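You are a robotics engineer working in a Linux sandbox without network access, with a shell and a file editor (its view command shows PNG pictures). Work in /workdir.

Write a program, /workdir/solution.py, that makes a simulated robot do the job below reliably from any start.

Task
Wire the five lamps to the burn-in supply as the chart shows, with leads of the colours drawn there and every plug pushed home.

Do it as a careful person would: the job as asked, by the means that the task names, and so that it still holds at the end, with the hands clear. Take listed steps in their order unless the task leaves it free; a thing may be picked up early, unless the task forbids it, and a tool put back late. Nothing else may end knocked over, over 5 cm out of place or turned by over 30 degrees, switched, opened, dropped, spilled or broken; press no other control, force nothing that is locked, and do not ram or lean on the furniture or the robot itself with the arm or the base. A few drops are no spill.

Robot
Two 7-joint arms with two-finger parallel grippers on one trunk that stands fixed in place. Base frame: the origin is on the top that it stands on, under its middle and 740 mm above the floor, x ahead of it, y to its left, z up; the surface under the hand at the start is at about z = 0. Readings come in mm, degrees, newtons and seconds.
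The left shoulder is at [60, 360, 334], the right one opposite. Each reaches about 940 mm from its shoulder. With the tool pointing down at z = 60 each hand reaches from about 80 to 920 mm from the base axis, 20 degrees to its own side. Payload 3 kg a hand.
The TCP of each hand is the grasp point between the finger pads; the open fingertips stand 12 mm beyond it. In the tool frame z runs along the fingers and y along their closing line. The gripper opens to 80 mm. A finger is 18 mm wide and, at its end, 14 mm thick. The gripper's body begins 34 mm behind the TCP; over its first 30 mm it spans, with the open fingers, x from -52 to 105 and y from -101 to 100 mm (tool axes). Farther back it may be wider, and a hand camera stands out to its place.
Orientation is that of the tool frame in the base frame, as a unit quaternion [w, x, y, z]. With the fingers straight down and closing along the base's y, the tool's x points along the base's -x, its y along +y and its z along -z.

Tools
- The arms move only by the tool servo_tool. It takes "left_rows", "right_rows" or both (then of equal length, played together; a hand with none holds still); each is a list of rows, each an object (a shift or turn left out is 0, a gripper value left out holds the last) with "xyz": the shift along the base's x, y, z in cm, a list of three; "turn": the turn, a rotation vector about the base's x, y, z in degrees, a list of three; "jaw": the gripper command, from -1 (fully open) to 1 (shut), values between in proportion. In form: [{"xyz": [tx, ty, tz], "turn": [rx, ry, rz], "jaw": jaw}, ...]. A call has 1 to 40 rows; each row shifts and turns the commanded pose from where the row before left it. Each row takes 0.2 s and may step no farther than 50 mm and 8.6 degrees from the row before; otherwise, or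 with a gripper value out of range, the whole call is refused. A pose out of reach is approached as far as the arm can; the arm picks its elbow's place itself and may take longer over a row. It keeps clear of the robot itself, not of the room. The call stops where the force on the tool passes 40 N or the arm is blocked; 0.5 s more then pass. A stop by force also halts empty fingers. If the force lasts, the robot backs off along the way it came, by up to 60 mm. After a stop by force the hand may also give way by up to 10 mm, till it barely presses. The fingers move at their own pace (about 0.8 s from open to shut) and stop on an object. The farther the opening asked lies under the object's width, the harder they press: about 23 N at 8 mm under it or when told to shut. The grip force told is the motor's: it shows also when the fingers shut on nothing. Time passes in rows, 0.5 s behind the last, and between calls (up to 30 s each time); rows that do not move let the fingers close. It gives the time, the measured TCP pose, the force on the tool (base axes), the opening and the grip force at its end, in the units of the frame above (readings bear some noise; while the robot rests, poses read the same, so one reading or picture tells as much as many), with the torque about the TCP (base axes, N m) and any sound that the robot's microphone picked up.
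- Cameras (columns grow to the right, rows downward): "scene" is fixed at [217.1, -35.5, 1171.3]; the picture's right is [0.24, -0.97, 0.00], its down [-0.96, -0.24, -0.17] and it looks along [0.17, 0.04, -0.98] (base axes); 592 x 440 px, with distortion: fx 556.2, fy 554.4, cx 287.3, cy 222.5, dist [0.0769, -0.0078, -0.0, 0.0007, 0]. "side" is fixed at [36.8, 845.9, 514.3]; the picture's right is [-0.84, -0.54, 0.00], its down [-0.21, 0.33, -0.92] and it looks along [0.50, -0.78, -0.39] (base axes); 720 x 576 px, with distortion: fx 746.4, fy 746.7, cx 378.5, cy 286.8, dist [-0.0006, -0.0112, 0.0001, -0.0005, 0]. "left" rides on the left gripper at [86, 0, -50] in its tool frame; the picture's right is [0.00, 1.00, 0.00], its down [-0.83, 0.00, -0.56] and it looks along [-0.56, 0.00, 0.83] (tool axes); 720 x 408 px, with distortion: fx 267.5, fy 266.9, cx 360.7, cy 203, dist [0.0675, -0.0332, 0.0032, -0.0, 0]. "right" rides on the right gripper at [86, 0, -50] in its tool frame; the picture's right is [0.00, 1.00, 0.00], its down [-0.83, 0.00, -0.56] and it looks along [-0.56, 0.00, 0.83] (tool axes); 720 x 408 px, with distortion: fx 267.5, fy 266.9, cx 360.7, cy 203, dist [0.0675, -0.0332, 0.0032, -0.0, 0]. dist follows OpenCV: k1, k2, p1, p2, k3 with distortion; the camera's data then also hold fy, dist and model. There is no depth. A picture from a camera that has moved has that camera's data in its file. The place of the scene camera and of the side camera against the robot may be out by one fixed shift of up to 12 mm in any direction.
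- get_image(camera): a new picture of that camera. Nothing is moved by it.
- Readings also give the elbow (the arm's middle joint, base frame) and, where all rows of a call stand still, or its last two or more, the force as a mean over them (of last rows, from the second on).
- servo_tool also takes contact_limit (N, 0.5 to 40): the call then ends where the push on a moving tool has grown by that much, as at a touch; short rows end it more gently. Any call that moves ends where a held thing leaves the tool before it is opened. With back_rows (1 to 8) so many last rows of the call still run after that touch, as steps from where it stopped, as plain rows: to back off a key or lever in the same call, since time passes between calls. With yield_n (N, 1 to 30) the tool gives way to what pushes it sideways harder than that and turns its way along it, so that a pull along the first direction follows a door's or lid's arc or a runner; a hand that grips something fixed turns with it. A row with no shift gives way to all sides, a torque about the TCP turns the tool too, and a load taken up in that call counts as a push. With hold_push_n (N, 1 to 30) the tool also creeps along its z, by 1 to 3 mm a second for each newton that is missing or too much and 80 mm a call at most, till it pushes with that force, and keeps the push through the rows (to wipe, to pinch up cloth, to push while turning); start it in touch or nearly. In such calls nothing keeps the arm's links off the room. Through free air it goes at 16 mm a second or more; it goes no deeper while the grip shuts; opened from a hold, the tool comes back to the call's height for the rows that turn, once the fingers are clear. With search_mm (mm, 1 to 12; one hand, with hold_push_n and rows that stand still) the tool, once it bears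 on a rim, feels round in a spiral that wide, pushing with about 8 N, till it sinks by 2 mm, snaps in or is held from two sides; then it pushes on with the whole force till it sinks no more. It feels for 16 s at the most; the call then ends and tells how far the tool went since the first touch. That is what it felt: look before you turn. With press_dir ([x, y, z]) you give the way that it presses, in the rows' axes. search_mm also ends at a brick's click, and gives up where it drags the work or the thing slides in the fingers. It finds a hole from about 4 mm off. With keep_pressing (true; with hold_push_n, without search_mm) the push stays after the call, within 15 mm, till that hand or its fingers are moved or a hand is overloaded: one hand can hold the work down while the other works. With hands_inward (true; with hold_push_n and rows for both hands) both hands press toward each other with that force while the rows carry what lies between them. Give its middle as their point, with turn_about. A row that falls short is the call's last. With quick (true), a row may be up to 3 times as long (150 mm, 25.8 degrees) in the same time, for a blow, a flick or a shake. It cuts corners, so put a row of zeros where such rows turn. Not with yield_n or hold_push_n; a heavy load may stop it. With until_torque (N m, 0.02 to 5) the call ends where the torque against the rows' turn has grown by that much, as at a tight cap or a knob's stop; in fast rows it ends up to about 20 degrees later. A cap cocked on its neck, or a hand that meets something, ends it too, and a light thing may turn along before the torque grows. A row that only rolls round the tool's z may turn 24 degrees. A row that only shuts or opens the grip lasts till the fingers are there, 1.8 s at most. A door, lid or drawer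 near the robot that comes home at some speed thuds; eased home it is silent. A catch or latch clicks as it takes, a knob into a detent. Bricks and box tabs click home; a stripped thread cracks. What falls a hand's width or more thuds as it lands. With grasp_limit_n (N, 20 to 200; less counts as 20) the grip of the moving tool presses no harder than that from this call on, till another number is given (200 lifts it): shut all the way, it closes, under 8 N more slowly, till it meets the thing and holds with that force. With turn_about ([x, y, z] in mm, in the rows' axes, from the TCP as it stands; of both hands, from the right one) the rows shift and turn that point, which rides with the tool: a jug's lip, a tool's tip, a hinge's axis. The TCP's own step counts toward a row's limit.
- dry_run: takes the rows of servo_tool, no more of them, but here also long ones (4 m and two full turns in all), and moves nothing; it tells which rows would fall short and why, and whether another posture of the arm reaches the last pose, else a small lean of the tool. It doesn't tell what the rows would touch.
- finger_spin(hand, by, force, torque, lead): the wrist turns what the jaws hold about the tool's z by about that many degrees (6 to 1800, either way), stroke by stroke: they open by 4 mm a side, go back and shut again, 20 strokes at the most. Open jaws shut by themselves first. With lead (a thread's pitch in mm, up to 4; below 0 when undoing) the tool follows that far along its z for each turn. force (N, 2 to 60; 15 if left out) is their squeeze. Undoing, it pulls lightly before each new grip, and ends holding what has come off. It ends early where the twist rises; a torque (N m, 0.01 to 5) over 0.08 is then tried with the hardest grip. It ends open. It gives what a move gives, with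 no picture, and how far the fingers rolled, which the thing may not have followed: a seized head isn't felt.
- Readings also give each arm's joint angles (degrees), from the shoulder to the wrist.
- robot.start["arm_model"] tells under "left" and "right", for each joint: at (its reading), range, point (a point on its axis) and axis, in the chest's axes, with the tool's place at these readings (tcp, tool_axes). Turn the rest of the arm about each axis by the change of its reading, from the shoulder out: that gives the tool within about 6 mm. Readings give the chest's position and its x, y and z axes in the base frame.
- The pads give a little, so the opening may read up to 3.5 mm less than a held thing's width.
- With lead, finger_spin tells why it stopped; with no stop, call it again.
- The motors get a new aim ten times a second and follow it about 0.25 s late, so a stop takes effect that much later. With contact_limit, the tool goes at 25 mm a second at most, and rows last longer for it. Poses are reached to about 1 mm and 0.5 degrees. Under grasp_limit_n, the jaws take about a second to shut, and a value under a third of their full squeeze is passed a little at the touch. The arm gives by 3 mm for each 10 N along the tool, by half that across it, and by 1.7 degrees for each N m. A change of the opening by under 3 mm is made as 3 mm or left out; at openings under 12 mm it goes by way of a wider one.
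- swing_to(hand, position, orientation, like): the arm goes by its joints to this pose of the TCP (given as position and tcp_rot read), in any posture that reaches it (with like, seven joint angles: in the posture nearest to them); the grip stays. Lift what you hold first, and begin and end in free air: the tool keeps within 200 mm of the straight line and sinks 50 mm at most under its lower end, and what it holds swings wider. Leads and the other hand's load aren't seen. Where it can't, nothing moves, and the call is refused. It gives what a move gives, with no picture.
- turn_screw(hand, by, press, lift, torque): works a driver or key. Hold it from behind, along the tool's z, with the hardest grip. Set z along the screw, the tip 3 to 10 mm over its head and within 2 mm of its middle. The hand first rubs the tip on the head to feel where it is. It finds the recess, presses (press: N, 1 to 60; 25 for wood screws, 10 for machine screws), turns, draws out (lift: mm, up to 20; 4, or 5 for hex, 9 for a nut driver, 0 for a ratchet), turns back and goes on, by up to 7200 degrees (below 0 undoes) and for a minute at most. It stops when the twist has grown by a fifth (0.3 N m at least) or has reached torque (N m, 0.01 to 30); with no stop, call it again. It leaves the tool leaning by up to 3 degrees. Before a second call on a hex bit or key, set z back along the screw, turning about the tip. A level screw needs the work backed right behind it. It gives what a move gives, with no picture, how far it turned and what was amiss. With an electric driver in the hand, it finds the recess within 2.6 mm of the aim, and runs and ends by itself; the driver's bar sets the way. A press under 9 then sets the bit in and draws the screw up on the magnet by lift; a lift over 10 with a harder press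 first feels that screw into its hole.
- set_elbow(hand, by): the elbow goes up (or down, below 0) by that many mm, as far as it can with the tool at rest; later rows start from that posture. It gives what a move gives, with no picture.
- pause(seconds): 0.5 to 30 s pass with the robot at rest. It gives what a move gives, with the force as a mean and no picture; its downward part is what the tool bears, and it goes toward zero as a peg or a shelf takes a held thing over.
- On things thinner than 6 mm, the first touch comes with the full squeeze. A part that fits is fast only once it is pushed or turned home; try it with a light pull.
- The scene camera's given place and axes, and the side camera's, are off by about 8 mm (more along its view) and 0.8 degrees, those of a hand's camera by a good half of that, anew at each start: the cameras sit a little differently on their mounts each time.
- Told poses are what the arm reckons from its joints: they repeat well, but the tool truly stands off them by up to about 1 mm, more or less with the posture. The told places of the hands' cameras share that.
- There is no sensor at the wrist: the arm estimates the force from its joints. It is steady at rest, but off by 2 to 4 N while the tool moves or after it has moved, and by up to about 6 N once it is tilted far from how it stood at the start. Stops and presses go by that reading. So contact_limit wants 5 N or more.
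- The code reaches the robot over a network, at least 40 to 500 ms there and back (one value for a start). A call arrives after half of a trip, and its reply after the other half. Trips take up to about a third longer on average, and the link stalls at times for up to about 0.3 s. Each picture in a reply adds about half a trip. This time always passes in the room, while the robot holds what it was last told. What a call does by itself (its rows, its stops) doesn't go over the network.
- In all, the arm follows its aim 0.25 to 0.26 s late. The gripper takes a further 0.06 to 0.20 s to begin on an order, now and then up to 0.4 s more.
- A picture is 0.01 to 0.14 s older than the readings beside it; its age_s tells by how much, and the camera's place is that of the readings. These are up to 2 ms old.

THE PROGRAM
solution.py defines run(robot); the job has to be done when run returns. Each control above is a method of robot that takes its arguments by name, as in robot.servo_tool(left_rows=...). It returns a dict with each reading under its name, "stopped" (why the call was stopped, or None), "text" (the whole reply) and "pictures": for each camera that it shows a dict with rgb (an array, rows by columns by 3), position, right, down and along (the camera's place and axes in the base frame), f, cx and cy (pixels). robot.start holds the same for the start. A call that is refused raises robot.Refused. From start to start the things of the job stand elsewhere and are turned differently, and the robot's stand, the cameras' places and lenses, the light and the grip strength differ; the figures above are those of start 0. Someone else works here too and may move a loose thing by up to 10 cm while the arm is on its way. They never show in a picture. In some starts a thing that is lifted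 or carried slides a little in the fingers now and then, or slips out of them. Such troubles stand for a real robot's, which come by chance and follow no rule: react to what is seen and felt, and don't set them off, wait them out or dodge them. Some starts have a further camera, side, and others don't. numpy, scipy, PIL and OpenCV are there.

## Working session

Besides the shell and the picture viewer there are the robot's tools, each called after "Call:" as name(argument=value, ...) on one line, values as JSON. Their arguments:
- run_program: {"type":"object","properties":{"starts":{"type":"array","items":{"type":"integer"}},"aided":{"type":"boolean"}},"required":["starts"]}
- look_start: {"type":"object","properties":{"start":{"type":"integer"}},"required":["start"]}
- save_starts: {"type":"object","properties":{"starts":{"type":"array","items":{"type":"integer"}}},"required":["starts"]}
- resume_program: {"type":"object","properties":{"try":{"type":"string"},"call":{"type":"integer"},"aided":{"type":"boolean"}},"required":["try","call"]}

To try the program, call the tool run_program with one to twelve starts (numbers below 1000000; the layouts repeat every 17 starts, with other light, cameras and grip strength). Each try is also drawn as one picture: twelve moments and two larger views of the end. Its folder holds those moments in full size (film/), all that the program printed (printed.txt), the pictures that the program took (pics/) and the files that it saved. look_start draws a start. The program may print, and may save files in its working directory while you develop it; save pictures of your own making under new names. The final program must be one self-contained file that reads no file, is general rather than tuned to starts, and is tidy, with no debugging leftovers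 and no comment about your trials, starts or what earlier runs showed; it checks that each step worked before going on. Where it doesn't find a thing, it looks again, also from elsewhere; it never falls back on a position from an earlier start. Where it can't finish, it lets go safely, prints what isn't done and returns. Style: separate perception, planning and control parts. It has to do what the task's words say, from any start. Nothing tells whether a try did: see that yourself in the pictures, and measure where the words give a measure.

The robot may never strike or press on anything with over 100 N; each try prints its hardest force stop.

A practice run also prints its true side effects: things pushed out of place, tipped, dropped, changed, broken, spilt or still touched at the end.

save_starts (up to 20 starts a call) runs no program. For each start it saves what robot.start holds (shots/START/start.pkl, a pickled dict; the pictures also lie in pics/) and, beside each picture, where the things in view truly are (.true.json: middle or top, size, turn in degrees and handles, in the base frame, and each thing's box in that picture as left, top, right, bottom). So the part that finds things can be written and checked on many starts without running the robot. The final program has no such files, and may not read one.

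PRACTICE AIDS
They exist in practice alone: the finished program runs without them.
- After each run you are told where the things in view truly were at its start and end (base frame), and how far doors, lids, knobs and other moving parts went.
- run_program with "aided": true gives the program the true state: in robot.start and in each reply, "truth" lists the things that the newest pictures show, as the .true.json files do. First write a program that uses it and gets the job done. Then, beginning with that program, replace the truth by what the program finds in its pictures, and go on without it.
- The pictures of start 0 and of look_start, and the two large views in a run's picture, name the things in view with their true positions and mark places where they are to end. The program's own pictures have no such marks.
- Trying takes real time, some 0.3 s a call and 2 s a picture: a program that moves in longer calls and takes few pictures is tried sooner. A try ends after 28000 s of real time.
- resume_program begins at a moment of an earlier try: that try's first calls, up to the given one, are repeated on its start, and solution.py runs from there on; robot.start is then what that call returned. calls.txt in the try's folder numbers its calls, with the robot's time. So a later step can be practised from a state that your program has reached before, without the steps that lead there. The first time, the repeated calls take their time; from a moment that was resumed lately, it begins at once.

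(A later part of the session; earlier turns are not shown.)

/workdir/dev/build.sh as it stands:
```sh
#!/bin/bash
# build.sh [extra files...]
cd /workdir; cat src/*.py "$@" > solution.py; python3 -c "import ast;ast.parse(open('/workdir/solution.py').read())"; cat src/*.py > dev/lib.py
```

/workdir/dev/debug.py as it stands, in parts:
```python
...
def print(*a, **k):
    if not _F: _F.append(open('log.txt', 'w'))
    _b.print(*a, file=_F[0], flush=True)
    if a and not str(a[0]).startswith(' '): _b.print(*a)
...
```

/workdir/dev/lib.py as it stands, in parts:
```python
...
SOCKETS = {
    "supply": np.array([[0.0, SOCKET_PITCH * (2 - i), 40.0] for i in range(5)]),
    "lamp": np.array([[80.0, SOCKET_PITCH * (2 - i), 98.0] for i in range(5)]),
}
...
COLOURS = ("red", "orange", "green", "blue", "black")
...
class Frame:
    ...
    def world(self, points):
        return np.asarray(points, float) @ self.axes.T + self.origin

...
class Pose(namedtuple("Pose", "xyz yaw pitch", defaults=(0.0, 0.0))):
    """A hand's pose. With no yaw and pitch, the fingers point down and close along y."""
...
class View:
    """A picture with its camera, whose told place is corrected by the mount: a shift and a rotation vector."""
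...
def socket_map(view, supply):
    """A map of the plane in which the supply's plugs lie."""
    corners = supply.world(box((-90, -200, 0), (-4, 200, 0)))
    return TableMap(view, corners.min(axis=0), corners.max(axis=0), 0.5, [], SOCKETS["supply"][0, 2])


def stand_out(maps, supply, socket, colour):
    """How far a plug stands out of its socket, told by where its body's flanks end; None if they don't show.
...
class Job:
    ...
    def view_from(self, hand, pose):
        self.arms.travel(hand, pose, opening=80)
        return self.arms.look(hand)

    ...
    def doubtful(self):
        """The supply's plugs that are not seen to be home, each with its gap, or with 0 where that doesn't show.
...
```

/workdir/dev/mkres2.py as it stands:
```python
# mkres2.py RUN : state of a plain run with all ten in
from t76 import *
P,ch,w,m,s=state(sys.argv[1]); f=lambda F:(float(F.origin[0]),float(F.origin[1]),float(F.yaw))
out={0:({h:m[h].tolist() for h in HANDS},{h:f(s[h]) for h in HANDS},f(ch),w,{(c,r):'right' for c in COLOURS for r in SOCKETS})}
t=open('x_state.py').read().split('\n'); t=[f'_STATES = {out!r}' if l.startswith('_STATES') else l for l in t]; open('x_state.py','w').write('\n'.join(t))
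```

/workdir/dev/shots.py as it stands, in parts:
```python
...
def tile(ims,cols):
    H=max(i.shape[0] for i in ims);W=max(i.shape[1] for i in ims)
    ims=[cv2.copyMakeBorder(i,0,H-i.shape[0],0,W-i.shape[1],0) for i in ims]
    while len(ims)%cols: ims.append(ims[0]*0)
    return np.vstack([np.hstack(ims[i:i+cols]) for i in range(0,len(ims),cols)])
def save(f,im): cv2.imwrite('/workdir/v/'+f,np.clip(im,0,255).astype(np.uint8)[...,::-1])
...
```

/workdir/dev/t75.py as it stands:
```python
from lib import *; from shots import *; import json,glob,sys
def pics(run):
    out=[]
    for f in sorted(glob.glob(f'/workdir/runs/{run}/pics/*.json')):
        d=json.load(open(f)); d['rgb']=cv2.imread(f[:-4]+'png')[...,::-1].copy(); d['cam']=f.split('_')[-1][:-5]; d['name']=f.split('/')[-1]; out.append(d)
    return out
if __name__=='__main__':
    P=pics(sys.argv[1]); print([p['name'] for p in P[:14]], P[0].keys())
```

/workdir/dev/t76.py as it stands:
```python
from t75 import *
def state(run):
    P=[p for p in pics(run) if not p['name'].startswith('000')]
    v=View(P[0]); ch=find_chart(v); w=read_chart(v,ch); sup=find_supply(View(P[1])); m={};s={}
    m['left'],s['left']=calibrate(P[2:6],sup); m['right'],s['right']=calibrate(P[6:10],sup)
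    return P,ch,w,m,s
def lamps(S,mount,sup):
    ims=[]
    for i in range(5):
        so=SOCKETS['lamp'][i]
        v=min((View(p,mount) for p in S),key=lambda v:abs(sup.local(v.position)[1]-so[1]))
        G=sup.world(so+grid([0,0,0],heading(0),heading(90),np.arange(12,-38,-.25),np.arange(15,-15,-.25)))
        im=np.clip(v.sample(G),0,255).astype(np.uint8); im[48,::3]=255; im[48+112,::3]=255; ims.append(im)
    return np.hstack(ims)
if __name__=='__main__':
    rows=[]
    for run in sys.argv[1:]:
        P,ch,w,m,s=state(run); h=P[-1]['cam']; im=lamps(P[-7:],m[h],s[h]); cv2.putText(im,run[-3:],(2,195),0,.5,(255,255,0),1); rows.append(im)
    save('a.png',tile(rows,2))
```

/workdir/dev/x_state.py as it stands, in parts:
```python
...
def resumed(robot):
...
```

Call:
resume_program(try="055_start261", call=315, aided=true)

```text
start 261: the program ran to its end; ended at 1218 s after 104 calls; force stops 0; side effects: none; picture: runs/056_start261/film.png
truly, at the start (base frame, mm): red lead middle [341.0, 216.0, 3.0]; red plug middle [464.0, 216.0, 7.0], turned -108.0 degrees; red plug middle [450.0, 174.0, 7.0], turned -108.0 degrees; blue lead middle [251.0, 250.0, 3.0]; blue plug middle [371.0, 256.0, 7.0], turned -98.0 degrees; blue plug middle [365.0, 212.0, 7.0], turned -98.0 degrees; green lead middle [307.0, -332.0, 3.0]; green plug middle [416.0, -281.0, 7.0], turned -76.0 degrees; green plug middle [426.0, -324.0, 7.0], turned -76.0 degrees; black lead middle [293.0, 391.0, 3.0]; black plug middle [404.0, 439.0, 7.0], turned -77.0 degrees; black plug middle [413.0, 396.0, 7.0], turned -77.0 degrees; orange lead middle [347.0, -446.0, 3.0]; orange plug middle [452.0, -386.0, 7.0], turned -70.0 degrees; orange plug middle [466.0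, -427.0, 7.0], turned -70.0 degrees; wiring chart middle [670.0, 373.0, 133.0], turned -95.0 degrees
truly, at the end (base frame, mm): red lead middle [322.0, 21.0, 39.0]; red plug middle [366.0, 80.0, 40.0], turned -90.0 degrees; red plug middle [446.0, 15.0, 98.0], turned 88.0 degrees; blue lead middle [318.0, 90.0, 36.0]; blue plug middle [366.0, 15.0, 40.0], turned -90.0 degrees; blue plug middle [446.0, 80.0, 98.0], turned 90.0 degrees; green lead middle [319.0, -141.0, 47.0]; green plug middle [445.0, -180.0, 97.0], turned 137.0 degrees; green plug middle [366.0, -50.0, 40.0], turned -90.0 degrees; black lead middle [320.0, -40.0, 32.0]; black plug middle [366.0, -115.0, 40.0], turned -90.0 degrees; black plug middle [446.0, -50.0, 98.0], turned 90.0 degrees; orange lead middle [337.0, -192.0, 39.0]; orange plug middle [366.0, -180.0, 40.0], turned -90.0 degrees; orange plug middle [446.0, -115.0, 97.0], turned 90.0 degrees; wiring chart middle [670.0, 373.0, 133.0], turned -95.0 degrees
before green [([446.0, -180.0, 98.0], 104.0, 91, [89.0, 106.0])]
shut w=13.3 green [([446.0, -180.0, 98.0], 103.0, 91, [89.0, 106.0])]
press F=[-19.1, 0.1, 4.1] green [([446.0, -180.0, 97.0], 110.0, 92, [89.0, 106.0])]
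after green [([446.0, -180.0, 97.0], 109.0, 92, [89.0, 106.0])]
shut w=13.3 green [([445.0, -180.0, 98.0], 106.0, 91, [90.0, 106.0])]
press F=[-21.0, -7.2, 9.9] green [([446.0, -180.0, 97.0], 129.0, 93, [89.0, 106.0])]
after green [([445.0, -180.0, 97.0], 128.0, 92, [89.0, 106.0])]
shut w=13.3 green [([445.0, -180.0, 97.0], 128.0, 92, [89.0, 106.0])]
press F=[-18.8, -3.1, 2.4] green [([446.0, -180.0, 97.0], 139.0, 93, [89.0, 105.0])]
after green [([445.0, -180.0, 97.0], 137.0, 92, [89.0, 105.0])]
before orange [([446.0, -115.0, 98.0], 90.0, 90, [89.0, 107.0])]
shut w=13.9 orange [([446.0, -115.0, 98.0], 89.0, 90, [89.0, 107.0])]
press F=[-20.7, -3.5, 4.3] orange [([446.0, -115.0, 98.0], 90.0, 91, [88.0, 107.0])]
after orange [([446.0, -115.0, 98.0], 90.0, 91, [88.0, 107.0])]
shut w=13.6 orange [([446.0, -115.0, 98.0], 89.0, 91, [88.0, 107.0])]
press F=[-21.5, -2.6, 6.4] orange [([446.0, -115.0, 97.0], 89.0, 92, [88.0, 107.0])]
after orange [([446.0, -115.0, 97.0], 90.0, 92, [88.0, 107.0])]
shut w=13.6 orange [([446.0, -115.0, 98.0], 89.0, 92, [88.0, 107.0])]
press F=[-21.0, -4.3, 3.8] orange [([446.0, -115.0, 97.0], 89.0, 92, [88.0, 107.0])]
after orange [([446.0, -115.0, 97.0], 90.0, 92, [88.0, 107.0])]
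before red [([446.0, 15.0, 98.0], 90.0, 90, [89.0, 107.0])]
shut w=13.9 red [([446.0, 15.0, 98.0], 90.0, 90, [89.0, 107.0])]
press F=[-20.3, 2.1, 3.9] red [([446.0, 15.0, 98.0], 89.0, 91, [88.0, 107.0])]
after red [([446.0, 15.0, 98.0], 89.0, 90, [88.0, 107.0])]
shut w=13.9 red [([446.0, 15.0, 98.0], 89.0, 90, [89.0, 107.0])]
press F=[-21.2, 4.6, 4.7] red [([446.0, 15.0, 98.0], 89.0, 91, [88.0, 107.0])]
after red [([446.0, 15.0, 98.0], 89.0, 90, [88.0, 107.0])]
shut w=13.9 red [([446.0, 15.0, 98.0], 89.0, 90, [89.0, 107.0])]
press F=[-21.6, 5.6, 6.4] red [([446.0, 15.0, 98.0], 88.0, 91, [88.0, 107.0])]
after red [([446.0, 15.0, 98.0], 88.0, 91, [88.0, 107.0])]
real time 71 cpu 2
```

```bash
cd /workdir; dev/build.sh; cmp solution.py dev/final_rev14.py && echo same
```

```text
same
```

Call:
run_program(starts=[266,267,268,269,270,287,283,273,276,281,271,274], aided=false)

```text
start 266: the program ran to its end; ended at 2796 s after 863 calls; force stops 0; side effects: none; picture: runs/057_start266/film.png
truly, at the start (base frame, mm): red lead middle [257.0, 167.0, 4.0]; red plug middle [360.0, 226.0, 7.0], turned -74.0 degrees; red plug middle [373.0, 184.0, 7.0], turned -74.0 degrees; blue lead middle [168.0, 155.0, 3.0]; blue plug middle [279.0, 199.0, 7.0], turned -79.0 degrees; blue plug middle [288.0, 156.0, 7.0], turned -79.0 degrees; green lead middle [314.0, -265.0, 4.0]; green plug middle [421.0, -290.0, 7.0], turned -123.0 degrees; green plug middle [420.0, -336.0, 7.0], turned -119.0 degrees; black lead middle [355.0, 253.0, 3.0]; black plug middle [448.0, 278.0, 7.0], turned -53.0 degrees; black plug middle [475.0, 243.0, 7.0], turned -53.0 degrees; orange lead middle [372.0, -308.0, 3.0]; orange plug middle [483.0, -355.0, 7.0], turned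 -124.0 degrees; orange plug middle [458.0, -391.0, 7.0], turned -123.0 degrees; wiring chart middle [636.0, 306.0, 133.0], turned -86.0 degrees
truly, at the end (base frame, mm): red lead middle [258.0, 52.0, 60.0]; red plug middle [316.0, 80.0, 39.0], turned -90.0 degrees; red plug middle [395.0, 15.0, 97.0], turned 90.0 degrees; blue lead middle [277.0, 10.0, 49.0]; blue plug middle [396.0, 80.0, 97.0], turned 120.0 degrees; blue plug middle [316.0, 15.0, 40.0], turned 90.0 degrees; green lead middle [282.0, -111.0, 42.0]; green plug middle [396.0, -180.0, 98.0], turned -90.0 degrees; green plug middle [316.0, -50.0, 40.0], turned -90.0 degrees; black lead middle [341.0, -140.0, 63.0]; black plug middle [396.0, -50.0, 98.0], turned 90.0 degrees; black plug middle [316.0, -115.0, 40.0], turned -90.0 degrees; orange lead middle [299.0, -189.0, 38.0]; orange plug middle [316.0, -180.0, 40.0], turned -90.0 degrees; orange plug middle [396.0, -115.0, 98.0], turned -90.0 degrees

start 267: the program ran to its end; ended at 1300 s after 385 calls; force stops 0; side effects: none; picture: runs/057_start267/film.png
truly, at the start (base frame, mm): red lead middle [253.0, 232.0, 3.0]; red plug middle [365.0, 189.0, 7.0], turned -122.0 degrees; red plug middle [342.0, 151.0, 7.0], turned -122.0 degrees; blue lead middle [357.0, 241.0, 3.0]; blue plug middle [469.0, 232.0, 7.0], turned -91.0 degrees; blue plug middle [468.0, 188.0, 7.0], turned -91.0 degrees; green lead middle [482.0, -444.0, 3.0]; green plug middle [574.0, -367.0, 7.0], turned -60.0 degrees; green plug middle [595.0, -405.0, 7.0], turned -60.0 degrees; black lead middle [363.0, 465.0, 3.0]; black plug middle [470.0, 411.0, 7.0], turned -127.0 degrees; black plug middle [444.0, 376.0, 7.0], turned -127.0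 degrees; orange lead middle [296.0, -419.0, 3.0]; orange plug middle [414.0, -391.0, 7.0], turned -87.0 degrees; orange plug middle [416.0, -435.0, 7.0], turned -87.0 degrees; wiring chart middle [679.0, 313.0, 133.0], turned -91.0 degrees
truly, at the end (base frame, mm): red lead middle [325.0, 7.0, 37.0]; red plug middle [446.0, 15.0, 98.0], turned -90.0 degrees; red plug middle [366.0, 80.0, 40.0], turned -90.0 degrees; blue lead middle [314.0, 87.0, 41.0]; blue plug middle [366.0, 15.0, 40.0], turned -91.0 degrees; blue plug middle [446.0, 80.0, 98.0], turned 90.0 degrees; green lead middle [308.0, -146.0, 36.0]; green plug middle [366.0, -50.0, 40.0], turned -90.0 degrees; green plug middle [446.0, -180.0, 98.0], turned -90.0 degrees; black lead middle [316.0, -38.0, 41.0]; black plug middle [366.0, -115.0, 40.0], turned -90.0 degrees; black plug middle [446.0, -50.0, 98.0], turned 90.0 degrees; orange lead middle [343.0, -195.0, 37.0]; orange plug middle [366.0, -180.0, 40.0], turned -90.0 degrees; orange plug middle [446.0, -115.0, 98.0], turned 48.0 degrees

start 268: the program ran to its end; ended at 1398 s after 433 calls; force stops 0; side effects: none; picture: runs/057_start268/film.png
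truly, at the start (base frame, mm): red lead middle [357.0, 307.0, 4.0]; red plug middle [470.0, 280.0, 7.0], turned -114.0 degrees; red plug middle [462.0, 240.0, 7.0], turned -114.0 degrees; blue lead middle [394.0, 365.0, 4.0]; blue plug middle [514.0, 383.0, 7.0], turned -92.0 degrees; blue plug middle [509.0, 340.0, 7.0], turned -94.0 degrees; green lead middle [443.0, -277.0, 3.0]; green plug middle [542.0, -209.0, 7.0], turned -66.0 degrees; green plug middle [559.0, -249.0, 7.0], turned -66.0 degrees; black lead middle [262.0, 425.0, 3.0]; black plug middle [370.0, 479.0, 7.0], turned -74.0 degrees; black plug middle [382.0, 436.0, 7.0], turned -74.0 degrees; orange lead middle [440.0, -384.0, 3.0]; orange plug middle [543.0, -322.0, 7.0], turned -70.0 degrees; orange plug middle [559.0, -364.0, 7.0], turned -70.0 degrees; wiring chart middle [671.0, 449.0, 133.0], turned -96.0 degrees
truly, at the end (base frame, mm): red lead middle [331.0, 129.0, 41.0]; red plug middle [446.0, 65.0, 98.0], turned -90.0 degrees; red plug middle [366.0, 130.0, 40.0], turned 90.0 degrees; blue lead middle [320.0, 138.0, 70.0]; blue plug middle [446.0, 130.0, 98.0], turned -125.0 degrees; blue plug middle [366.0, 65.0, 40.0], turned -90.0 degrees; green lead middle [309.0, -89.0, 40.0]; green plug middle [446.0, -130.0, 98.0], turned 90.0 degrees; green plug middle [366.0, 0.0, 40.0], turned 90.0 degrees; black lead middle [325.0, 7.0, 37.0]; black plug middle [366.0, -65.0, 40.0], turned -90.0 degrees; black plug middle [446.0, 0.0, 98.0], turned -90.0 degrees; orange lead middle [337.0, -141.0, 38.0]; orange plug middle [366.0, -130.0, 40.0], turned -90.0 degrees; orange plug middle [446.0, -65.0, 98.0], turned 90.0 degrees

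start 269: the program ran to its end; ended at 1237 s after 362 calls; force stops 0; side effects: none; picture: runs/057_start269/film.png
truly, at the start (base frame, mm): red lead middle [335.0, 313.0, 3.0]; red plug middle [445.0, 264.0, 7.0], turned -125.0 degrees; red plug middle [420.0, 228.0, 7.0], turned -125.0 degrees; blue lead middle [408.0, 245.0, 5.0]; blue plug middle [518.0, 285.0, 7.0], turned -78.0 degrees; blue plug middle [527.0, 242.0, 7.0], turned -78.0 degrees; green lead middle [477.0, -281.0, 3.0]; green plug middle [596.0, -264.0, 7.0], turned -92.0 degrees; green plug middle [595.0, -308.0, 7.0], turned -92.0 degrees; black lead middle [283.0, 386.0, 4.0]; black plug middle [371.0, 468.0, 7.0], turned -58.0 degrees; black plug middle [395.0, 430.0, 7.0], turned -57.0 degrees; orange lead middle [322.0, -423.0, 3.0]; orange plug middle [426.0, -362.0, 7.0], turned -69.0 degrees; orange plug middle [441.0, -403.0, 7.0], turned -70.0 degrees; wiring chart middle [671.0, 432.0, 133.0], turned -92.0 degrees
truly, at the end (base frame, mm): red lead middle [330.0, 51.0, 45.0]; blue lead middle [309.0, 91.0, 40.0]; green lead middle [313.0, -93.0, 43.0]; green plug middle [366.0, 0.0, 40.0], turned -90.0 degrees; green plug middle [446.0, -130.0, 98.0], turned -86.0 degrees; black lead middle [318.0, 11.0, 55.0]; black plug middle [366.0, -65.0, 40.0], turned -90.0 degrees; black plug middle [446.0, 0.0, 98.0], turned -62.0 degrees; orange lead middle [350.0, -148.0, 37.0]; orange plug middle [366.0, -130.0, 40.0], turned -90.0 degrees; orange plug middle [446.0, -65.0, 98.0], turned 90.0 degrees

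start 270: the program ran to its end; ended at 3073 s after 807 calls; force stops 0; side effects: none; picture: runs/057_start270/film.png
truly, at the start (base frame, mm): red lead middle [282.0, 126.0, 4.0]; red plug middle [406.0, 101.0, 7.0], turned -113.0 degrees; red plug middle [374.0, 59.0, 7.0], turned -107.0 degrees; blue lead middle [262.0, 157.0, 3.0]; blue plug middle [378.0, 189.0, 7.0], turned -85.0 degrees; blue plug middle [381.0, 144.0, 7.0], turned -87.0 degrees; green lead middle [386.0, -461.0, 4.0]; green plug middle [493.0, -421.0, 7.0], turned -73.0 degrees; green plug middle [506.0, -463.0, 7.0], turned -73.0 degrees; black lead middle [288.0, 360.0, 3.0]; black plug middle [408.0, 356.0, 7.0], turned -102.0 degrees; black plug middle [398.0, 313.0, 7.0], turned -103.0 degrees; orange lead middle [305.0, -431.0, 3.0]; orange plug middle [425.0, -434.0, 7.0], turned -102.0 degrees; orange plug middle [416.0, -477.0, 7.0], turned -102.0 degrees; wiring chart middle [553.0, 274.0, 133.0], turned -93.0 degrees
truly, at the end (base frame, mm): red lead middle [267.0, -27.0, 49.0]; red plug middle [396.0, -85.0, 98.0], turned -90.0 degrees; red plug middle [316.0, -20.0, 40.0], turned -95.0 degrees; blue lead middle [260.0, -16.0, 72.0]; blue plug middle [316.0, -85.0, 40.0], turned -90.0 degrees; blue plug middle [396.0, -20.0, 98.0], turned -89.0 degrees; green lead middle [308.0, -174.0, 54.0]; green plug middle [396.0, -280.0, 98.0], turned -90.0 degrees; green plug middle [316.0, -150.0, 40.0], turned 90.0 degrees; black lead middle [289.0, -133.0, 39.0]; black plug middle [316.0, -215.0, 40.0], turned -90.0 degrees; black plug middle [396.0, -150.0, 98.0], turned 90.0 degrees; orange lead middle [299.0, -196.0, 41.0]; orange plug middle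 [316.0, -280.0, 40.0], turned 90.0 degrees; orange plug middle [396.0, -215.0, 98.0], turned -92.0 degrees

start 287: the program ran to its end; ended at 3298 s after 1202 calls; force stops 7, the hardest at 40 N; side effects: none; picture: runs/057_start287/film.png
truly, at the start (base frame, mm): red lead middle [282.0, 126.0, 4.0]; red plug middle [406.0, 101.0, 7.0], turned -113.0 degrees; red plug middle [374.0, 59.0, 7.0], turned -107.0 degrees; blue lead middle [262.0, 157.0, 3.0]; blue plug middle [378.0, 189.0, 7.0], turned -85.0 degrees; blue plug middle [381.0, 144.0, 7.0], turned -87.0 degrees; green lead middle [386.0, -461.0, 4.0]; green plug middle [493.0, -421.0, 7.0], turned -73.0 degrees; green plug middle [506.0, -463.0, 7.0], turned -73.0 degrees; black lead middle [288.0, 360.0, 3.0]; black plug middle [408.0, 356.0, 7.0], turned -102.0 degrees; black plug middle [398.0, 313.0, 7.0], turned -103.0 degrees; orange lead middle [305.0, -431.0, 3.0]; orange plug middle [425.0, -434.0, 7.0], turned -102.0 degrees; orange plug middle [416.0, -477.0, 7.0], turned -102.0 degrees; wiring chart middle [553.0, 274.0, 133.0], turned -93.0 degrees
truly, at the end (base frame, mm): red lead middle [257.0, -52.0, 75.0]; red plug middle [396.0, -85.0, 98.0], turned 90.0 degrees; red plug middle [316.0, -20.0, 40.0], turned 90.0 degrees; blue lead middle [266.0, -5.0, 51.0]; blue plug middle [316.0, -85.0, 40.0], turned -90.0 degrees; blue plug middle [396.0, -20.0, 98.0], turned 90.0 degrees; green lead middle [251.0, -220.0, 72.0]; green plug middle [316.0, -150.0, 40.0], turned -78.0 degrees; green plug middle [396.0, -280.0, 98.0], turned -90.0 degrees; black lead middle [269.0, -149.0, 45.0]; black plug middle [316.0, -215.0, 40.0], turned -90.0 degrees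; black plug middle [396.0, -150.0, 98.0], turned 90.0 degrees; orange lead middle [256.0, -221.0, 37.0]; orange plug middle [396.0, -215.0, 98.0], turned -90.0 degrees; orange plug middle [316.0, -280.0, 40.0], turned -90.0 degrees

start 283: the program ran to its end; ended at 3436 s after 1129 calls; force stops 1, the hardest at 40 N; side effects: none; picture: runs/057_start283/film.png
truly, at the start (base frame, mm): red lead middle [257.0, 167.0, 4.0]; red plug middle [360.0, 226.0, 7.0], turned -74.0 degrees; red plug middle [373.0, 184.0, 7.0], turned -74.0 degrees; blue lead middle [168.0, 155.0, 3.0]; blue plug middle [279.0, 199.0, 7.0], turned -79.0 degrees; blue plug middle [288.0, 156.0, 7.0], turned -79.0 degrees; green lead middle [314.0, -265.0, 4.0]; green plug middle [420.0, -336.0, 7.0], turned -119.0 degrees; black lead middle [355.0, 253.0, 3.0]; black plug middle [448.0, 278.0, 7.0], turned -53.0 degrees; black plug middle [475.0, 243.0, 7.0], turned -53.0 degrees; orange lead middle [372.0, -308.0, 3.0]; orange plug middle [483.0, -355.0, 7.0], turned -124.0 degrees; orange plug middle [458.0, -391.0, 7.0], turned -123.0 degrees; wiring chart middle [636.0, 306.0, 133.0], turned -86.0 degrees
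truly, at the end (base frame, mm): red lead middle [277.0, 8.0, 40.0]; red plug middle [316.0, 80.0, 40.0], turned 90.0 degrees; red plug middle [396.0, 15.0, 98.0], turned 90.0 degrees; blue lead middle [261.0, 88.0, 40.0]; blue plug middle [396.0, 80.0, 98.0], turned -89.0 degrees; blue plug middle [316.0, 15.0, 40.0], turned -90.0 degrees; green lead middle [291.0, -131.0, 79.0]; green plug middle [396.0, -180.0, 97.0], turned -89.0 degrees; green plug middle [316.0, -50.0, 40.0], turned 90.0 degrees; black lead middle [294.0, -129.0, 49.0]; black plug middle [396.0, -50.0, 98.0], turned 90.0 degrees; black plug middle [316.0, -115.0, 40.0], turned -90.0 degrees; orange lead middle [322.0, -196.0, 62.0]; orange plug middle [396.0, -115.0, 98.0], turned -90.0 degrees; orange plug middle [316.0, -180.0, 40.0], turned -80.0 degrees

start 273: the program ran to its end; ended at 1427 s after 426 calls; force stops 0; side effects: none; picture: runs/057_start273/film.png
truly, at the start (base frame, mm): red lead middle [338.0, 140.0, 3.0]; red plug middle [441.0, 202.0, 7.0], turned -70.0 degrees; red plug middle [457.0, 160.0, 7.0], turned -70.0 degrees; blue lead middle [284.0, 329.0, 3.0]; blue plug middle [402.0, 310.0, 7.0], turned -110.0 degrees; blue plug middle [387.0, 268.0, 7.0], turned -110.0 degrees; green lead middle [449.0, -272.0, 3.0]; green plug middle [572.0, -262.0, 7.0], turned -109.0 degrees; green plug middle [558.0, -304.0, 7.0], turned -109.0 degrees; black lead middle [310.0, 426.0, 3.0]; black plug middle [430.0, 439.0, 7.0], turned -94.0 degrees; black plug middle [426.0, 395.0, 7.0], turned -94.0 degrees; orange lead middle [311.0, -394.0, 3.0]; orange plug middle [431.0, -395.0, 7.0], turned -101.0 degrees; orange plug middle [423.0,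 -439.0, 7.0], turned -101.0 degrees; wiring chart middle [670.0, 254.0, 133.0], turned -79.0 degrees
truly, at the end (base frame, mm): red lead middle [334.0, 0.0, 36.0]; red plug middle [366.0, 80.0, 40.0], turned 90.0 degrees; red plug middle [446.0, 15.0, 98.0], turned -89.0 degrees; blue lead middle [315.0, 79.0, 38.0]; blue plug middle [446.0, 80.0, 98.0], turned 110.0 degrees; blue plug middle [366.0, 15.0, 40.0], turned -90.0 degrees; green lead middle [310.0, -145.0, 42.0]; green plug middle [446.0, -180.0, 98.0], turned 90.0 degrees; green plug middle [366.0, -50.0, 40.0], turned -90.0 degrees; black lead middle [315.0, -40.0, 42.0]; black plug middle [366.0, -115.0, 40.0], turned -90.0 degrees; black plug middle [446.0, -50.0, 98.0], turned 89.0 degrees; orange lead middle [345.0, -196.0, 37.0]; orange plug middle [366.0, -180.0, 40.0], turned -90.0 degrees; orange plug middle [446.0, -115.0, 98.0], turned 89.0 degrees

start 276: the program ran to its end; ended at 1392 s after 411 calls; force stops 0; side effects: none; picture: runs/057_start276/film.png
truly, at the start (base frame, mm): red lead middle [217.0, 60.0, 3.0]; red plug middle [327.0, 107.0, 7.0], turned -77.0 degrees; red plug middle [337.0, 64.0, 7.0], turned -77.0 degrees; blue lead middle [410.0, 280.0, 3.0]; blue plug middle [524.0, 318.0, 7.0], turned -82.0 degrees; blue plug middle [530.0, 274.0, 7.0], turned -82.0 degrees; green lead middle [373.0, -334.0, 4.0]; green plug middle [472.0, -268.0, 7.0], turned -60.0 degrees; green plug middle [489.0, -303.0, 7.0], turned -68.0 degrees; black lead middle [398.0, 497.0, 3.0]; black plug middle [510.0, 452.0, 7.0], turned -123.0 degrees; black plug middle [486.0, 415.0, 7.0], turned -123.0 degrees; orange lead middle [318.0, -392.0,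 4.0]; orange plug middle [440.0, -396.0, 7.0], turned -99.0 degrees; orange plug middle [427.0, -443.0, 7.0], turned -105.0 degrees; wiring chart middle [701.0, 306.0, 133.0], turned -86.0 degrees
truly, at the end (base frame, mm): red lead middle [316.0, 20.0, 45.0]; red plug middle [366.0, 80.0, 40.0], turned 90.0 degrees; red plug middle [446.0, 15.0, 98.0], turned 90.0 degrees; blue lead middle [318.0, 78.0, 42.0]; blue plug middle [446.0, 80.0, 98.0], turned 90.0 degrees; blue plug middle [366.0, 15.0, 40.0], turned -90.0 degrees; green lead middle [309.0, -145.0, 38.0]; green plug middle [366.0, -50.0, 40.0], turned -90.0 degrees; green plug middle [446.0, -180.0, 97.0], turned -90.0 degrees; black lead middle [316.0, -38.0, 50.0]; black plug middle [366.0, -115.0, 40.0], turned -90.0 degrees; black plug middle [446.0, -50.0, 98.0], turned 76.0 degrees; orange lead middle [327.0, -103.0, 46.0]; orange plug middle [445.0, -115.0, 97.0], turned 90.0 degrees; orange plug middle [366.0, -180.0, 40.0], turned -90.0 degrees

start 281: the program ran to its end; ended at 2971 s after 978 calls; force stops 0; side effects: none; picture: runs/057_start281/film.png
truly, at the start (base frame, mm): red lead middle [311.0, 131.0, 3.0]; red plug middle [429.0, 106.0, 7.0], turned -112.0 degrees; red plug middle [412.0, 66.0, 7.0], turned -112.0 degrees; blue lead middle [253.0, 204.0, 3.0]; blue plug middle [369.0, 231.0, 7.0], turned -87.0 degrees; blue plug middle [372.0, 188.0, 7.0], turned -90.0 degrees; green lead middle [429.0, -466.0, 3.0]; green plug middle [525.0, -466.0, 7.0], turned -68.0 degrees; green plug middle [542.0, -506.0, 7.0], turned -68.0 degrees; black lead middle [252.0, 275.0, 3.0]; black plug middle [366.0, 314.0, 7.0], turned -82.0 degrees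; black plug middle [372.0, 270.0, 7.0], turned -82.0 degrees; orange lead middle [329.0, -526.0, 3.0]; orange plug middle [444.0, -489.0, 7.0], turned -83.0 degrees; orange plug middle [449.0, -533.0, 7.0], turned -83.0 degrees; wiring chart middle [636.0, 228.0, 133.0], turned -81.0 degrees
truly, at the end (base frame, mm): red lead middle [294.0, -3.0, 39.0]; red plug middle [316.0, -20.0, 40.0], turned 90.0 degrees; red plug middle [396.0, -85.0, 98.0], turned 90.0 degrees; blue lead middle [262.0, -18.0, 38.0]; blue plug middle [396.0, -20.0, 98.0], turned 100.0 degrees; blue plug middle [316.0, -85.0, 40.0], turned -90.0 degrees; green lead middle [310.0, -199.0, 60.0]; green plug middle [316.0, -150.0, 40.0], turned 90.0 degrees; green plug middle [396.0, -280.0, 98.0], turned 106.0 degrees; black lead middle [310.0, -206.0, 70.0]; black plug middle [316.0, -215.0, 40.0], turned -91.0 degrees; black plug middle [396.0, -150.0, 98.0], turned -88.0 degrees; orange lead middle [285.0, -211.0, 44.0]; orange plug middle [396.0, -215.0, 98.0], turned 90.0 degrees; orange plug middle [316.0, -280.0, 40.0], turned 108.0 degrees

start 271: the program ran to its end; ended at 1291 s after 384 calls; force stops 0; side effects: none; picture: runs/057_start271/film.png
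truly, at the start (base frame, mm): red lead middle [258.0, 314.0, 4.0]; red plug middle [378.0, 321.0, 7.0], turned -95.0 degrees; red plug middle [373.0, 277.0, 7.0], turned -97.0 degrees; blue lead middle [270.0, 358.0, 4.0]; blue plug middle [377.0, 402.0, 7.0], turned -80.0 degrees; blue plug middle [394.0, 364.0, 7.0], turned -84.0 degrees; green lead middle [461.0, -145.0, 6.0]; green plug middle [584.0, -142.0, 7.0], turned -118.0 degrees; green plug middle [563.0, -181.0, 7.0], turned -118.0 degrees; black lead middle [325.0, 491.0, 3.0]; black plug middle [442.0, 516.0, 7.0], turned -89.0 degrees; black plug middle [443.0, 472.0, 7.0], turned -89.0 degrees; orange lead middle [373.0, -175.0, 3.0]; orange plug middle [496.0, -186.0, 7.0], turned -120.0 degrees; orange plug middle [474.0, -224.0, 7.0], turned -120.0 degrees; wiring chart middle [658.0, 514.0, 133.0], turned -79.0 degrees
truly, at the end (base frame, mm): red lead middle [345.0, 188.0, 41.0]; red plug middle [366.0, 180.0, 40.0], turned 90.0 degrees; red plug middle [446.0, 115.0, 98.0], turned 90.0 degrees; blue lead middle [314.0, 178.0, 76.0]; blue plug middle [446.0, 180.0, 98.0], turned 106.0 degrees; blue plug middle [366.0, 115.0, 40.0], turned -90.0 degrees; green lead middle [343.0, -43.0, 52.0]; green plug middle [446.0, -80.0, 98.0], turned -90.0 degrees; green plug middle [366.0, 50.0, 40.0], turned -90.0 degrees; black lead middle [322.0, 58.0, 50.0]; black plug middle [366.0, -15.0, 40.0], turned -90.0 degrees; black plug middle [446.0, 50.0, 98.0], turned -90.0 degrees; orange lead middle [326.0, -10.0, 47.0]; orange plug middle [446.0, -15.0, 98.0], turned 90.0 degrees; orange plug middle [366.0, -80.0, 40.0], turned -90.0 degrees

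start 274: the program ran to its end; ended at 1382 s after 399 calls; force stops 0; side effects: none; picture: runs/057_start274/film.png
truly, at the start (base frame, mm): red lead middle [364.0, 205.0, 4.0]; red plug middle [478.0, 152.0, 7.0], turned -126.0 degrees; blue lead middle [335.0, 246.0, 3.0]; blue plug middle [456.0, 246.0, 7.0], turned -103.0 degrees; blue plug middle [446.0, 203.0, 7.0], turned -102.0 degrees; green lead middle [287.0, -396.0, 3.0]; green plug middle [390.0, -333.0, 7.0], turned -69.0 degrees; green plug middle [405.0, -375.0, 7.0], turned -69.0 degrees; black lead middle [361.0, 330.0, 3.0]; black plug middle [470.0, 379.0, 7.0], turned -76.0 degrees; black plug middle [482.0, 337.0, 7.0], turned -76.0 degrees; orange lead middle [458.0, -387.0, 5.0]; orange plug middle [567.0, -431.0, 7.0], turned -123.0 degrees; orange plug middle [542.0, -467.0, 7.0], turned -124.0 degrees; wiring chart middle [650.0, 360.0, 133.0], turned -85.0 degrees
truly, at the end (base frame, mm): red lead middle [340.0, 32.0, 39.0]; red plug middle [446.0, -35.0, 98.0], turned -90.0 degrees; red plug middle [366.0, 30.0, 40.0], turned 90.0 degrees; blue lead middle [322.0, 41.0, 52.0]; blue plug middle [366.0, -35.0, 40.0], turned -90.0 degrees; blue plug middle [446.0, 30.0, 98.0], turned -90.0 degrees; green lead middle [317.0, -149.0, 43.0]; green plug middle [446.0, -230.0, 97.0], turned -90.0 degrees; green plug middle [366.0, -100.0, 40.0], turned -90.0 degrees; black lead middle [318.0, -91.0, 35.0]; black plug middle [366.0, -165.0, 40.0], turned -90.0 degrees; black plug middle [446.0, -100.0, 98.0], turned 90.0 degrees; orange lead middle [323.0, -229.0, 42.0]; orange plug middle [366.0, -230.0, 40.0], turned -90.0 degrees; orange plug middle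 [446.0, -165.0, 98.0], turned 90.0 degrees
```

```bash
cd /workdir/dev; cat ../runs/057_*/printed.txt; cat > t77.py <<'E'
from t76 import *
P,ch,w,m,s=state(sys.argv[1]); print(w); h=P[-1]['cam']; sup=s[h]; S=P[-7:]
maps=[socket_map(View(p,m[h]),sup) for p in S]
print({c:stand_out(maps,sup,SOCKETS['supply'][w[c]['supply']],c) for c in COLOURS})
save('a.png',tile([S[1]['rgb'],S[5]['rgb'],lamps(S,m[h],sup),cv2.imread(sorted(glob.glob(f'/workdir/runs/{sys.argv[1]}/film/*'))[-1])[...,::-1].copy()],2))
E
python3 t77.py 057_start269; tail -2 ../runs/057_start269/calls.txt
```

```text
{'red': {'lamp': 1, 'supply': 0}, 'orange': {'lamp': 3, 'supply': 4}, 'green': {'lamp': 4, 'supply': 2}, 'blue': {'lamp': 0, 'supply': 1}, 'black': {'lamp': 2, 'supply': 3}}
{'red': -0.30000000000002025, 'orange': -0.2000000000000206, 'green': -0.2000000000000206, 'blue': -0.15000000000002078, 'black': -0.4000000000000199}
361 1233.2 s servo_tool
362 1236.4 s swing_to
```

View /workdir/v/a.png

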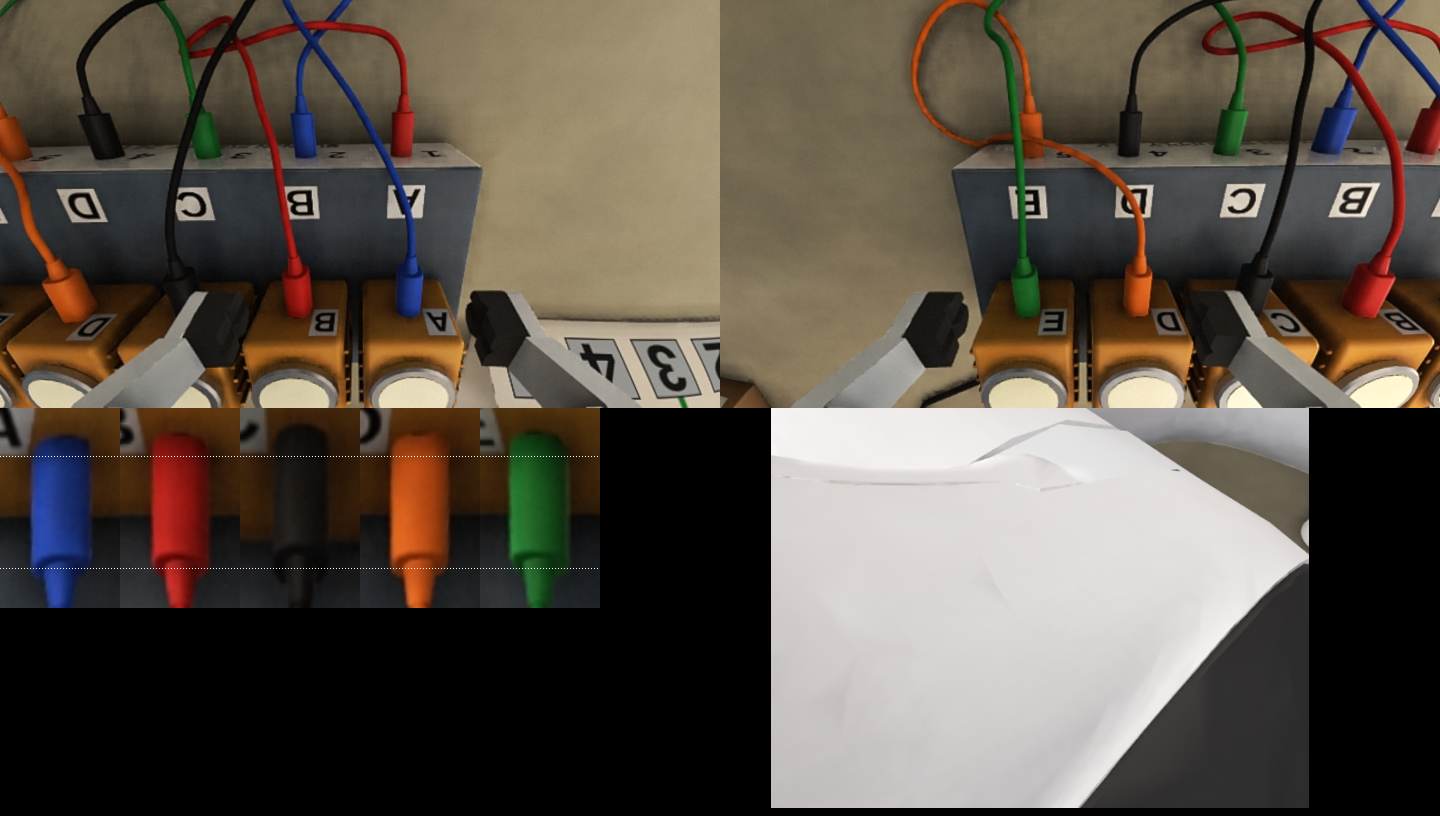

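```bash
cd /workdir/dev; python3 mkres2.py 057_start269; cat > x_see.py <<'E'


def run(robot):
    job = resumed(robot)
    print(job.doubtful())
    job.view_from("right", Pose(job.plan.supply.world([-20, 0, 330]), job.plan.supply.yaw, 0))
E
cd ..; dev/build.sh dev/x_state.py dev/x_see.py dev/debug.py
```

```text
(no output)
```

Call:
resume_program(try="057_start269", call=362)

```text
start 269: the program ran to its end; ended at 1265 s after 17 calls; force stops 0; side effects: none; picture: runs/058_start269/film.png
truly, at the start (base frame, mm): red lead middle [335.0, 313.0, 3.0]; red plug middle [445.0, 264.0, 7.0], turned -125.0 degrees; red plug middle [420.0, 228.0, 7.0], turned -125.0 degrees; blue lead middle [408.0, 245.0, 5.0]; blue plug middle [518.0, 285.0, 7.0], turned -78.0 degrees; blue plug middle [527.0, 242.0, 7.0], turned -78.0 degrees; green lead middle [477.0, -281.0, 3.0]; green plug middle [596.0, -264.0, 7.0], turned -92.0 degrees; green plug middle [595.0, -308.0, 7.0], turned -92.0 degrees; black lead middle [283.0, 386.0, 4.0]; black plug middle [371.0, 468.0, 7.0], turned -58.0 degrees; black plug middle [395.0, 430.0, 7.0], turned -57.0 degrees; orange lead middle [322.0, -423.0, 3.0]; orange plug middle [426.0, -362.0, 7.0], turned -69.0 degrees; orange plug middle [441.0, -403.0, 7.0], turned -70.0 degrees; wiring chart middle [671.0, 432.0, 133.0], turned -92.0 degrees
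truly, at the end (base frame, mm): red lead middle [330.0, 51.0, 45.0]; red plug middle [366.0, 130.0, 40.0], turned -90.0 degrees; red plug middle [446.0, 65.0, 98.0], turned 90.0 degrees; blue lead middle [309.0, 91.0, 40.0]; blue plug middle [366.0, 65.0, 40.0], turned -90.0 degrees; blue plug middle [446.0, 130.0, 98.0], turned -90.0 degrees; green lead middle [313.0, -93.0, 43.0]; green plug middle [366.0, 0.0, 40.0], turned -90.0 degrees; green plug middle [446.0, -130.0, 98.0], turned -86.0 degrees; black lead middle [318.0, 11.0, 55.0]; black plug middle [366.0, -65.0, 40.0], turned -90.0 degrees; black plug middle [446.0, 0.0, 98.0], turned -62.0 degrees; orange lead middle [350.0, -148.0, 37.0]; orange plug middle [366.0, -130.0, 40.0], turned -90.0 degrees; orange plug middle [446.0, -65.0, 98.0], turned 90.0 degrees
gaps red:-0.2 orange:-0.2 green:-0.2 blue:-0.5 black:-0.4
{}
real time 11 cpu 1
```

```bash
cd /workdir; dev/build.sh dev/debug.py
```

```text
(no output)
```

Call:
run_program(starts=[287,283,281,266], aided=false)

```text
start 287: the program ran to its end; ended at 1931 s after 622 calls; force stops 0; side effects: none; picture: runs/059_start287/film.png
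truly, at the start (base frame, mm): red lead middle [282.0, 126.0, 4.0]; red plug middle [406.0, 101.0, 7.0], turned -113.0 degrees; red plug middle [374.0, 59.0, 7.0], turned -107.0 degrees; blue lead middle [262.0, 157.0, 3.0]; blue plug middle [378.0, 189.0, 7.0], turned -85.0 degrees; blue plug middle [381.0, 144.0, 7.0], turned -87.0 degrees; green lead middle [386.0, -461.0, 4.0]; green plug middle [493.0, -421.0, 7.0], turned -73.0 degrees; green plug middle [506.0, -463.0, 7.0], turned -73.0 degrees; black lead middle [288.0, 360.0, 3.0]; black plug middle [408.0, 356.0, 7.0], turned -102.0 degrees; black plug middle [398.0, 313.0, 7.0], turned -103.0 degrees; orange lead middle [305.0, -431.0, 3.0]; orange plug middle [425.0, -434.0, 7.0], turned -102.0 degrees; orange plug middle [416.0, -477.0, 7.0], turned -102.0 degrees; wiring chart middle [553.0, 274.0, 133.0], turned -93.0 degrees
truly, at the end (base frame, mm): red lead middle [280.0, -28.0, 44.0]; red plug middle [396.0, -85.0, 98.0], turned -90.0 degrees; red plug middle [316.0, -20.0, 40.0], turned 90.0 degrees; blue lead middle [268.0, -9.0, 46.0]; blue plug middle [316.0, -85.0, 40.0], turned -90.0 degrees; blue plug middle [396.0, -20.0, 98.0], turned -75.0 degrees; green lead middle [280.0, -168.0, 63.0]; green plug middle [396.0, -280.0, 98.0], turned -86.0 degrees; green plug middle [316.0, -150.0, 40.0], turned -90.0 degrees; black lead middle [273.0, -140.0, 35.0]; black plug middle [316.0, -215.0, 40.0], turned -90.0 degrees; black plug middle [396.0, -150.0, 98.0], turned 87.0 degrees; orange lead middle [278.0, -198.0, 34.0]; orange plug middle [316.0, -280.0, 40.0], turned -90.0 degrees; orange plug middle [396.0, -215.0, 98.0], turned 90.0 degrees
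inspect 0
gaps black:-0.1 orange:0.1 green:0.2 blue:-0.0 red:-0.2
done in 20 clock 1926
real time 898 cpu 51

start 283: the program ran to its end; ended at 1863 s after 552 calls; force stops 1, the hardest at 40 N; side effects: none; picture: runs/059_start283/film.png
truly, at the start (base frame, mm): red lead middle [257.0, 167.0, 4.0]; red plug middle [360.0, 226.0, 7.0], turned -74.0 degrees; red plug middle [373.0, 184.0, 7.0], turned -74.0 degrees; blue lead middle [168.0, 155.0, 3.0]; blue plug middle [279.0, 199.0, 7.0], turned -79.0 degrees; blue plug middle [288.0, 156.0, 7.0], turned -79.0 degrees; green lead middle [314.0, -265.0, 4.0]; green plug middle [420.0, -336.0, 7.0], turned -119.0 degrees; black lead middle [355.0, 253.0, 3.0]; black plug middle [448.0, 278.0, 7.0], turned -53.0 degrees; black plug middle [475.0, 243.0, 7.0], turned -53.0 degrees; orange lead middle [372.0, -308.0, 3.0]; orange plug middle [483.0, -355.0, 7.0], turned -124.0 degrees; orange plug middle [458.0, -391.0, 7.0], turned -123.0 degrees; wiring chart middle [636.0, 306.0, 133.0], turned -86.0 degrees
truly, at the end (base frame, mm): red lead middle [256.0, 32.0, 36.0]; red plug middle [316.0, 80.0, 40.0], turned -90.0 degrees; red plug middle [396.0, 15.0, 98.0], turned -89.0 degrees; blue lead middle [260.0, 82.0, 39.0]; blue plug middle [396.0, 80.0, 98.0], turned -90.0 degrees; blue plug middle [316.0, 15.0, 40.0], turned -90.0 degrees; green lead middle [270.0, -137.0, 56.0]; green plug middle [316.0, -50.0, 40.0], turned -90.0 degrees; green plug middle [396.0, -180.0, 98.0], turned -84.0 degrees; black lead middle [320.0, -137.0, 58.0]; black plug middle [396.0, -50.0, 98.0], turned 90.0 degrees; black plug middle [316.0, -115.0, 40.0], turned -90.0 degrees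; orange lead middle [292.0, -194.0, 39.0]; orange plug middle [316.0, -180.0, 40.0], turned -90.0 degrees; orange plug middle [396.0, -115.0, 98.0], turned 90.0 degrees
FAILED lay green
PUTBACK green None
inspect 0
gaps red:-0.3 blue:0.1 green:-0.1 black:-0.6 orange:0.6
done in 17 clock 1857
real time 878 cpu 58

start 281: the program ran to its end; ended at 1384 s after 416 calls; force stops 0; side effects: none; picture: runs/059_start281/film.png
truly, at the start (base frame, mm): red lead middle [311.0, 131.0, 3.0]; red plug middle [429.0, 106.0, 7.0], turned -112.0 degrees; red plug middle [412.0, 66.0, 7.0], turned -112.0 degrees; blue lead middle [253.0, 204.0, 3.0]; blue plug middle [369.0, 231.0, 7.0], turned -87.0 degrees; blue plug middle [372.0, 188.0, 7.0], turned -90.0 degrees; green lead middle [429.0, -466.0, 3.0]; green plug middle [525.0, -466.0, 7.0], turned -68.0 degrees; green plug middle [542.0, -506.0, 7.0], turned -68.0 degrees; black lead middle [252.0, 275.0, 3.0]; black plug middle [366.0, 314.0, 7.0], turned -82.0 degrees; black plug middle [372.0, 270.0, 7.0], turned -82.0 degrees; orange lead middle [329.0, -526.0, 3.0]; orange plug middle [444.0, -489.0, 7.0], turned -83.0 degrees; orange plug middle [449.0, -533.0, 7.0], turned -83.0 degrees; wiring chart middle [636.0, 228.0, 133.0], turned -81.0 degrees
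truly, at the end (base frame, mm): red lead middle [305.0, 3.0, 41.0]; red plug middle [316.0, -20.0, 40.0], turned 90.0 degrees; red plug middle [396.0, -85.0, 98.0], turned 90.0 degrees; blue lead middle [262.0, -19.0, 38.0]; blue plug middle [396.0, -20.0, 98.0], turned 98.0 degrees; blue plug middle [316.0, -85.0, 40.0], turned -90.0 degrees; green lead middle [311.0, -158.0, 58.0]; green plug middle [316.0, -150.0, 40.0], turned -90.0 degrees; green plug middle [396.0, -280.0, 98.0], turned -90.0 degrees; black lead middle [266.0, -138.0, 40.0]; black plug middle [316.0, -215.0, 40.0], turned -90.0 degrees; black plug middle [396.0, -150.0, 98.0], turned 90.0 degrees; orange lead middle [270.0, -235.0, 43.0]; orange plug middle [396.0, -215.0, 98.0], turned 90.0 degrees; orange plug middle [316.0, -280.0, 40.0], turned 67.0 degrees
inspect 0
gaps black:-0.4 orange:-0.1 green:-0.0 blue:-0.2 red:-0.3
done in 12 clock 1378
real time 670 cpu 30

start 266: the program ran to its end; ended at 1573 s after 446 calls; force stops 0; side effects: none; picture: runs/059_start266/film.png
truly, at the start (base frame, mm): red lead middle [257.0, 167.0, 4.0]; red plug middle [360.0, 226.0, 7.0], turned -74.0 degrees; red plug middle [373.0, 184.0, 7.0], turned -74.0 degrees; blue lead middle [168.0, 155.0, 3.0]; blue plug middle [279.0, 199.0, 7.0], turned -79.0 degrees; blue plug middle [288.0, 156.0, 7.0], turned -79.0 degrees; green lead middle [314.0, -265.0, 4.0]; green plug middle [421.0, -290.0, 7.0], turned -123.0 degrees; green plug middle [420.0, -336.0, 7.0], turned -119.0 degrees; black lead middle [355.0, 253.0, 3.0]; black plug middle [448.0, 278.0, 7.0], turned -53.0 degrees; black plug middle [475.0, 243.0, 7.0], turned -53.0 degrees; orange lead middle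 [372.0, -308.0, 3.0]; orange plug middle [483.0, -355.0, 7.0], turned -124.0 degrees; orange plug middle [458.0, -391.0, 7.0], turned -123.0 degrees; wiring chart middle [636.0, 306.0, 133.0], turned -86.0 degrees
truly, at the end (base frame, mm): red lead middle [277.0, 15.0, 46.0]; red plug middle [316.0, 80.0, 40.0], turned -90.0 degrees; red plug middle [396.0, 15.0, 98.0], turned 89.0 degrees; blue lead middle [293.0, -4.0, 43.0]; blue plug middle [396.0, 80.0, 98.0], turned -90.0 degrees; blue plug middle [316.0, 15.0, 40.0], turned -90.0 degrees; green lead middle [268.0, -136.0, 57.0]; green plug middle [396.0, -180.0, 98.0], turned -90.0 degrees; green plug middle [316.0, -50.0, 40.0], turned -90.0 degrees; black lead middle [300.0, -35.0, 69.0]; black plug middle [316.0, -115.0, 40.0], turned -90.0 degrees; black plug middle [396.0, -50.0, 98.0], turned -90.0 degrees; orange lead middle [299.0, -199.0, 38.0]; orange plug middle [316.0, -180.0, 40.0], turned -90.0 degrees; orange plug middle [396.0, -115.0, 98.0], turned 90.0 degrees
inspect 0
gaps blue:-0.2 red:-0.4 orange:-0.1 black:-0.2 green:-0.2
done in 13 clock 1568
real time 740 cpu 40
```

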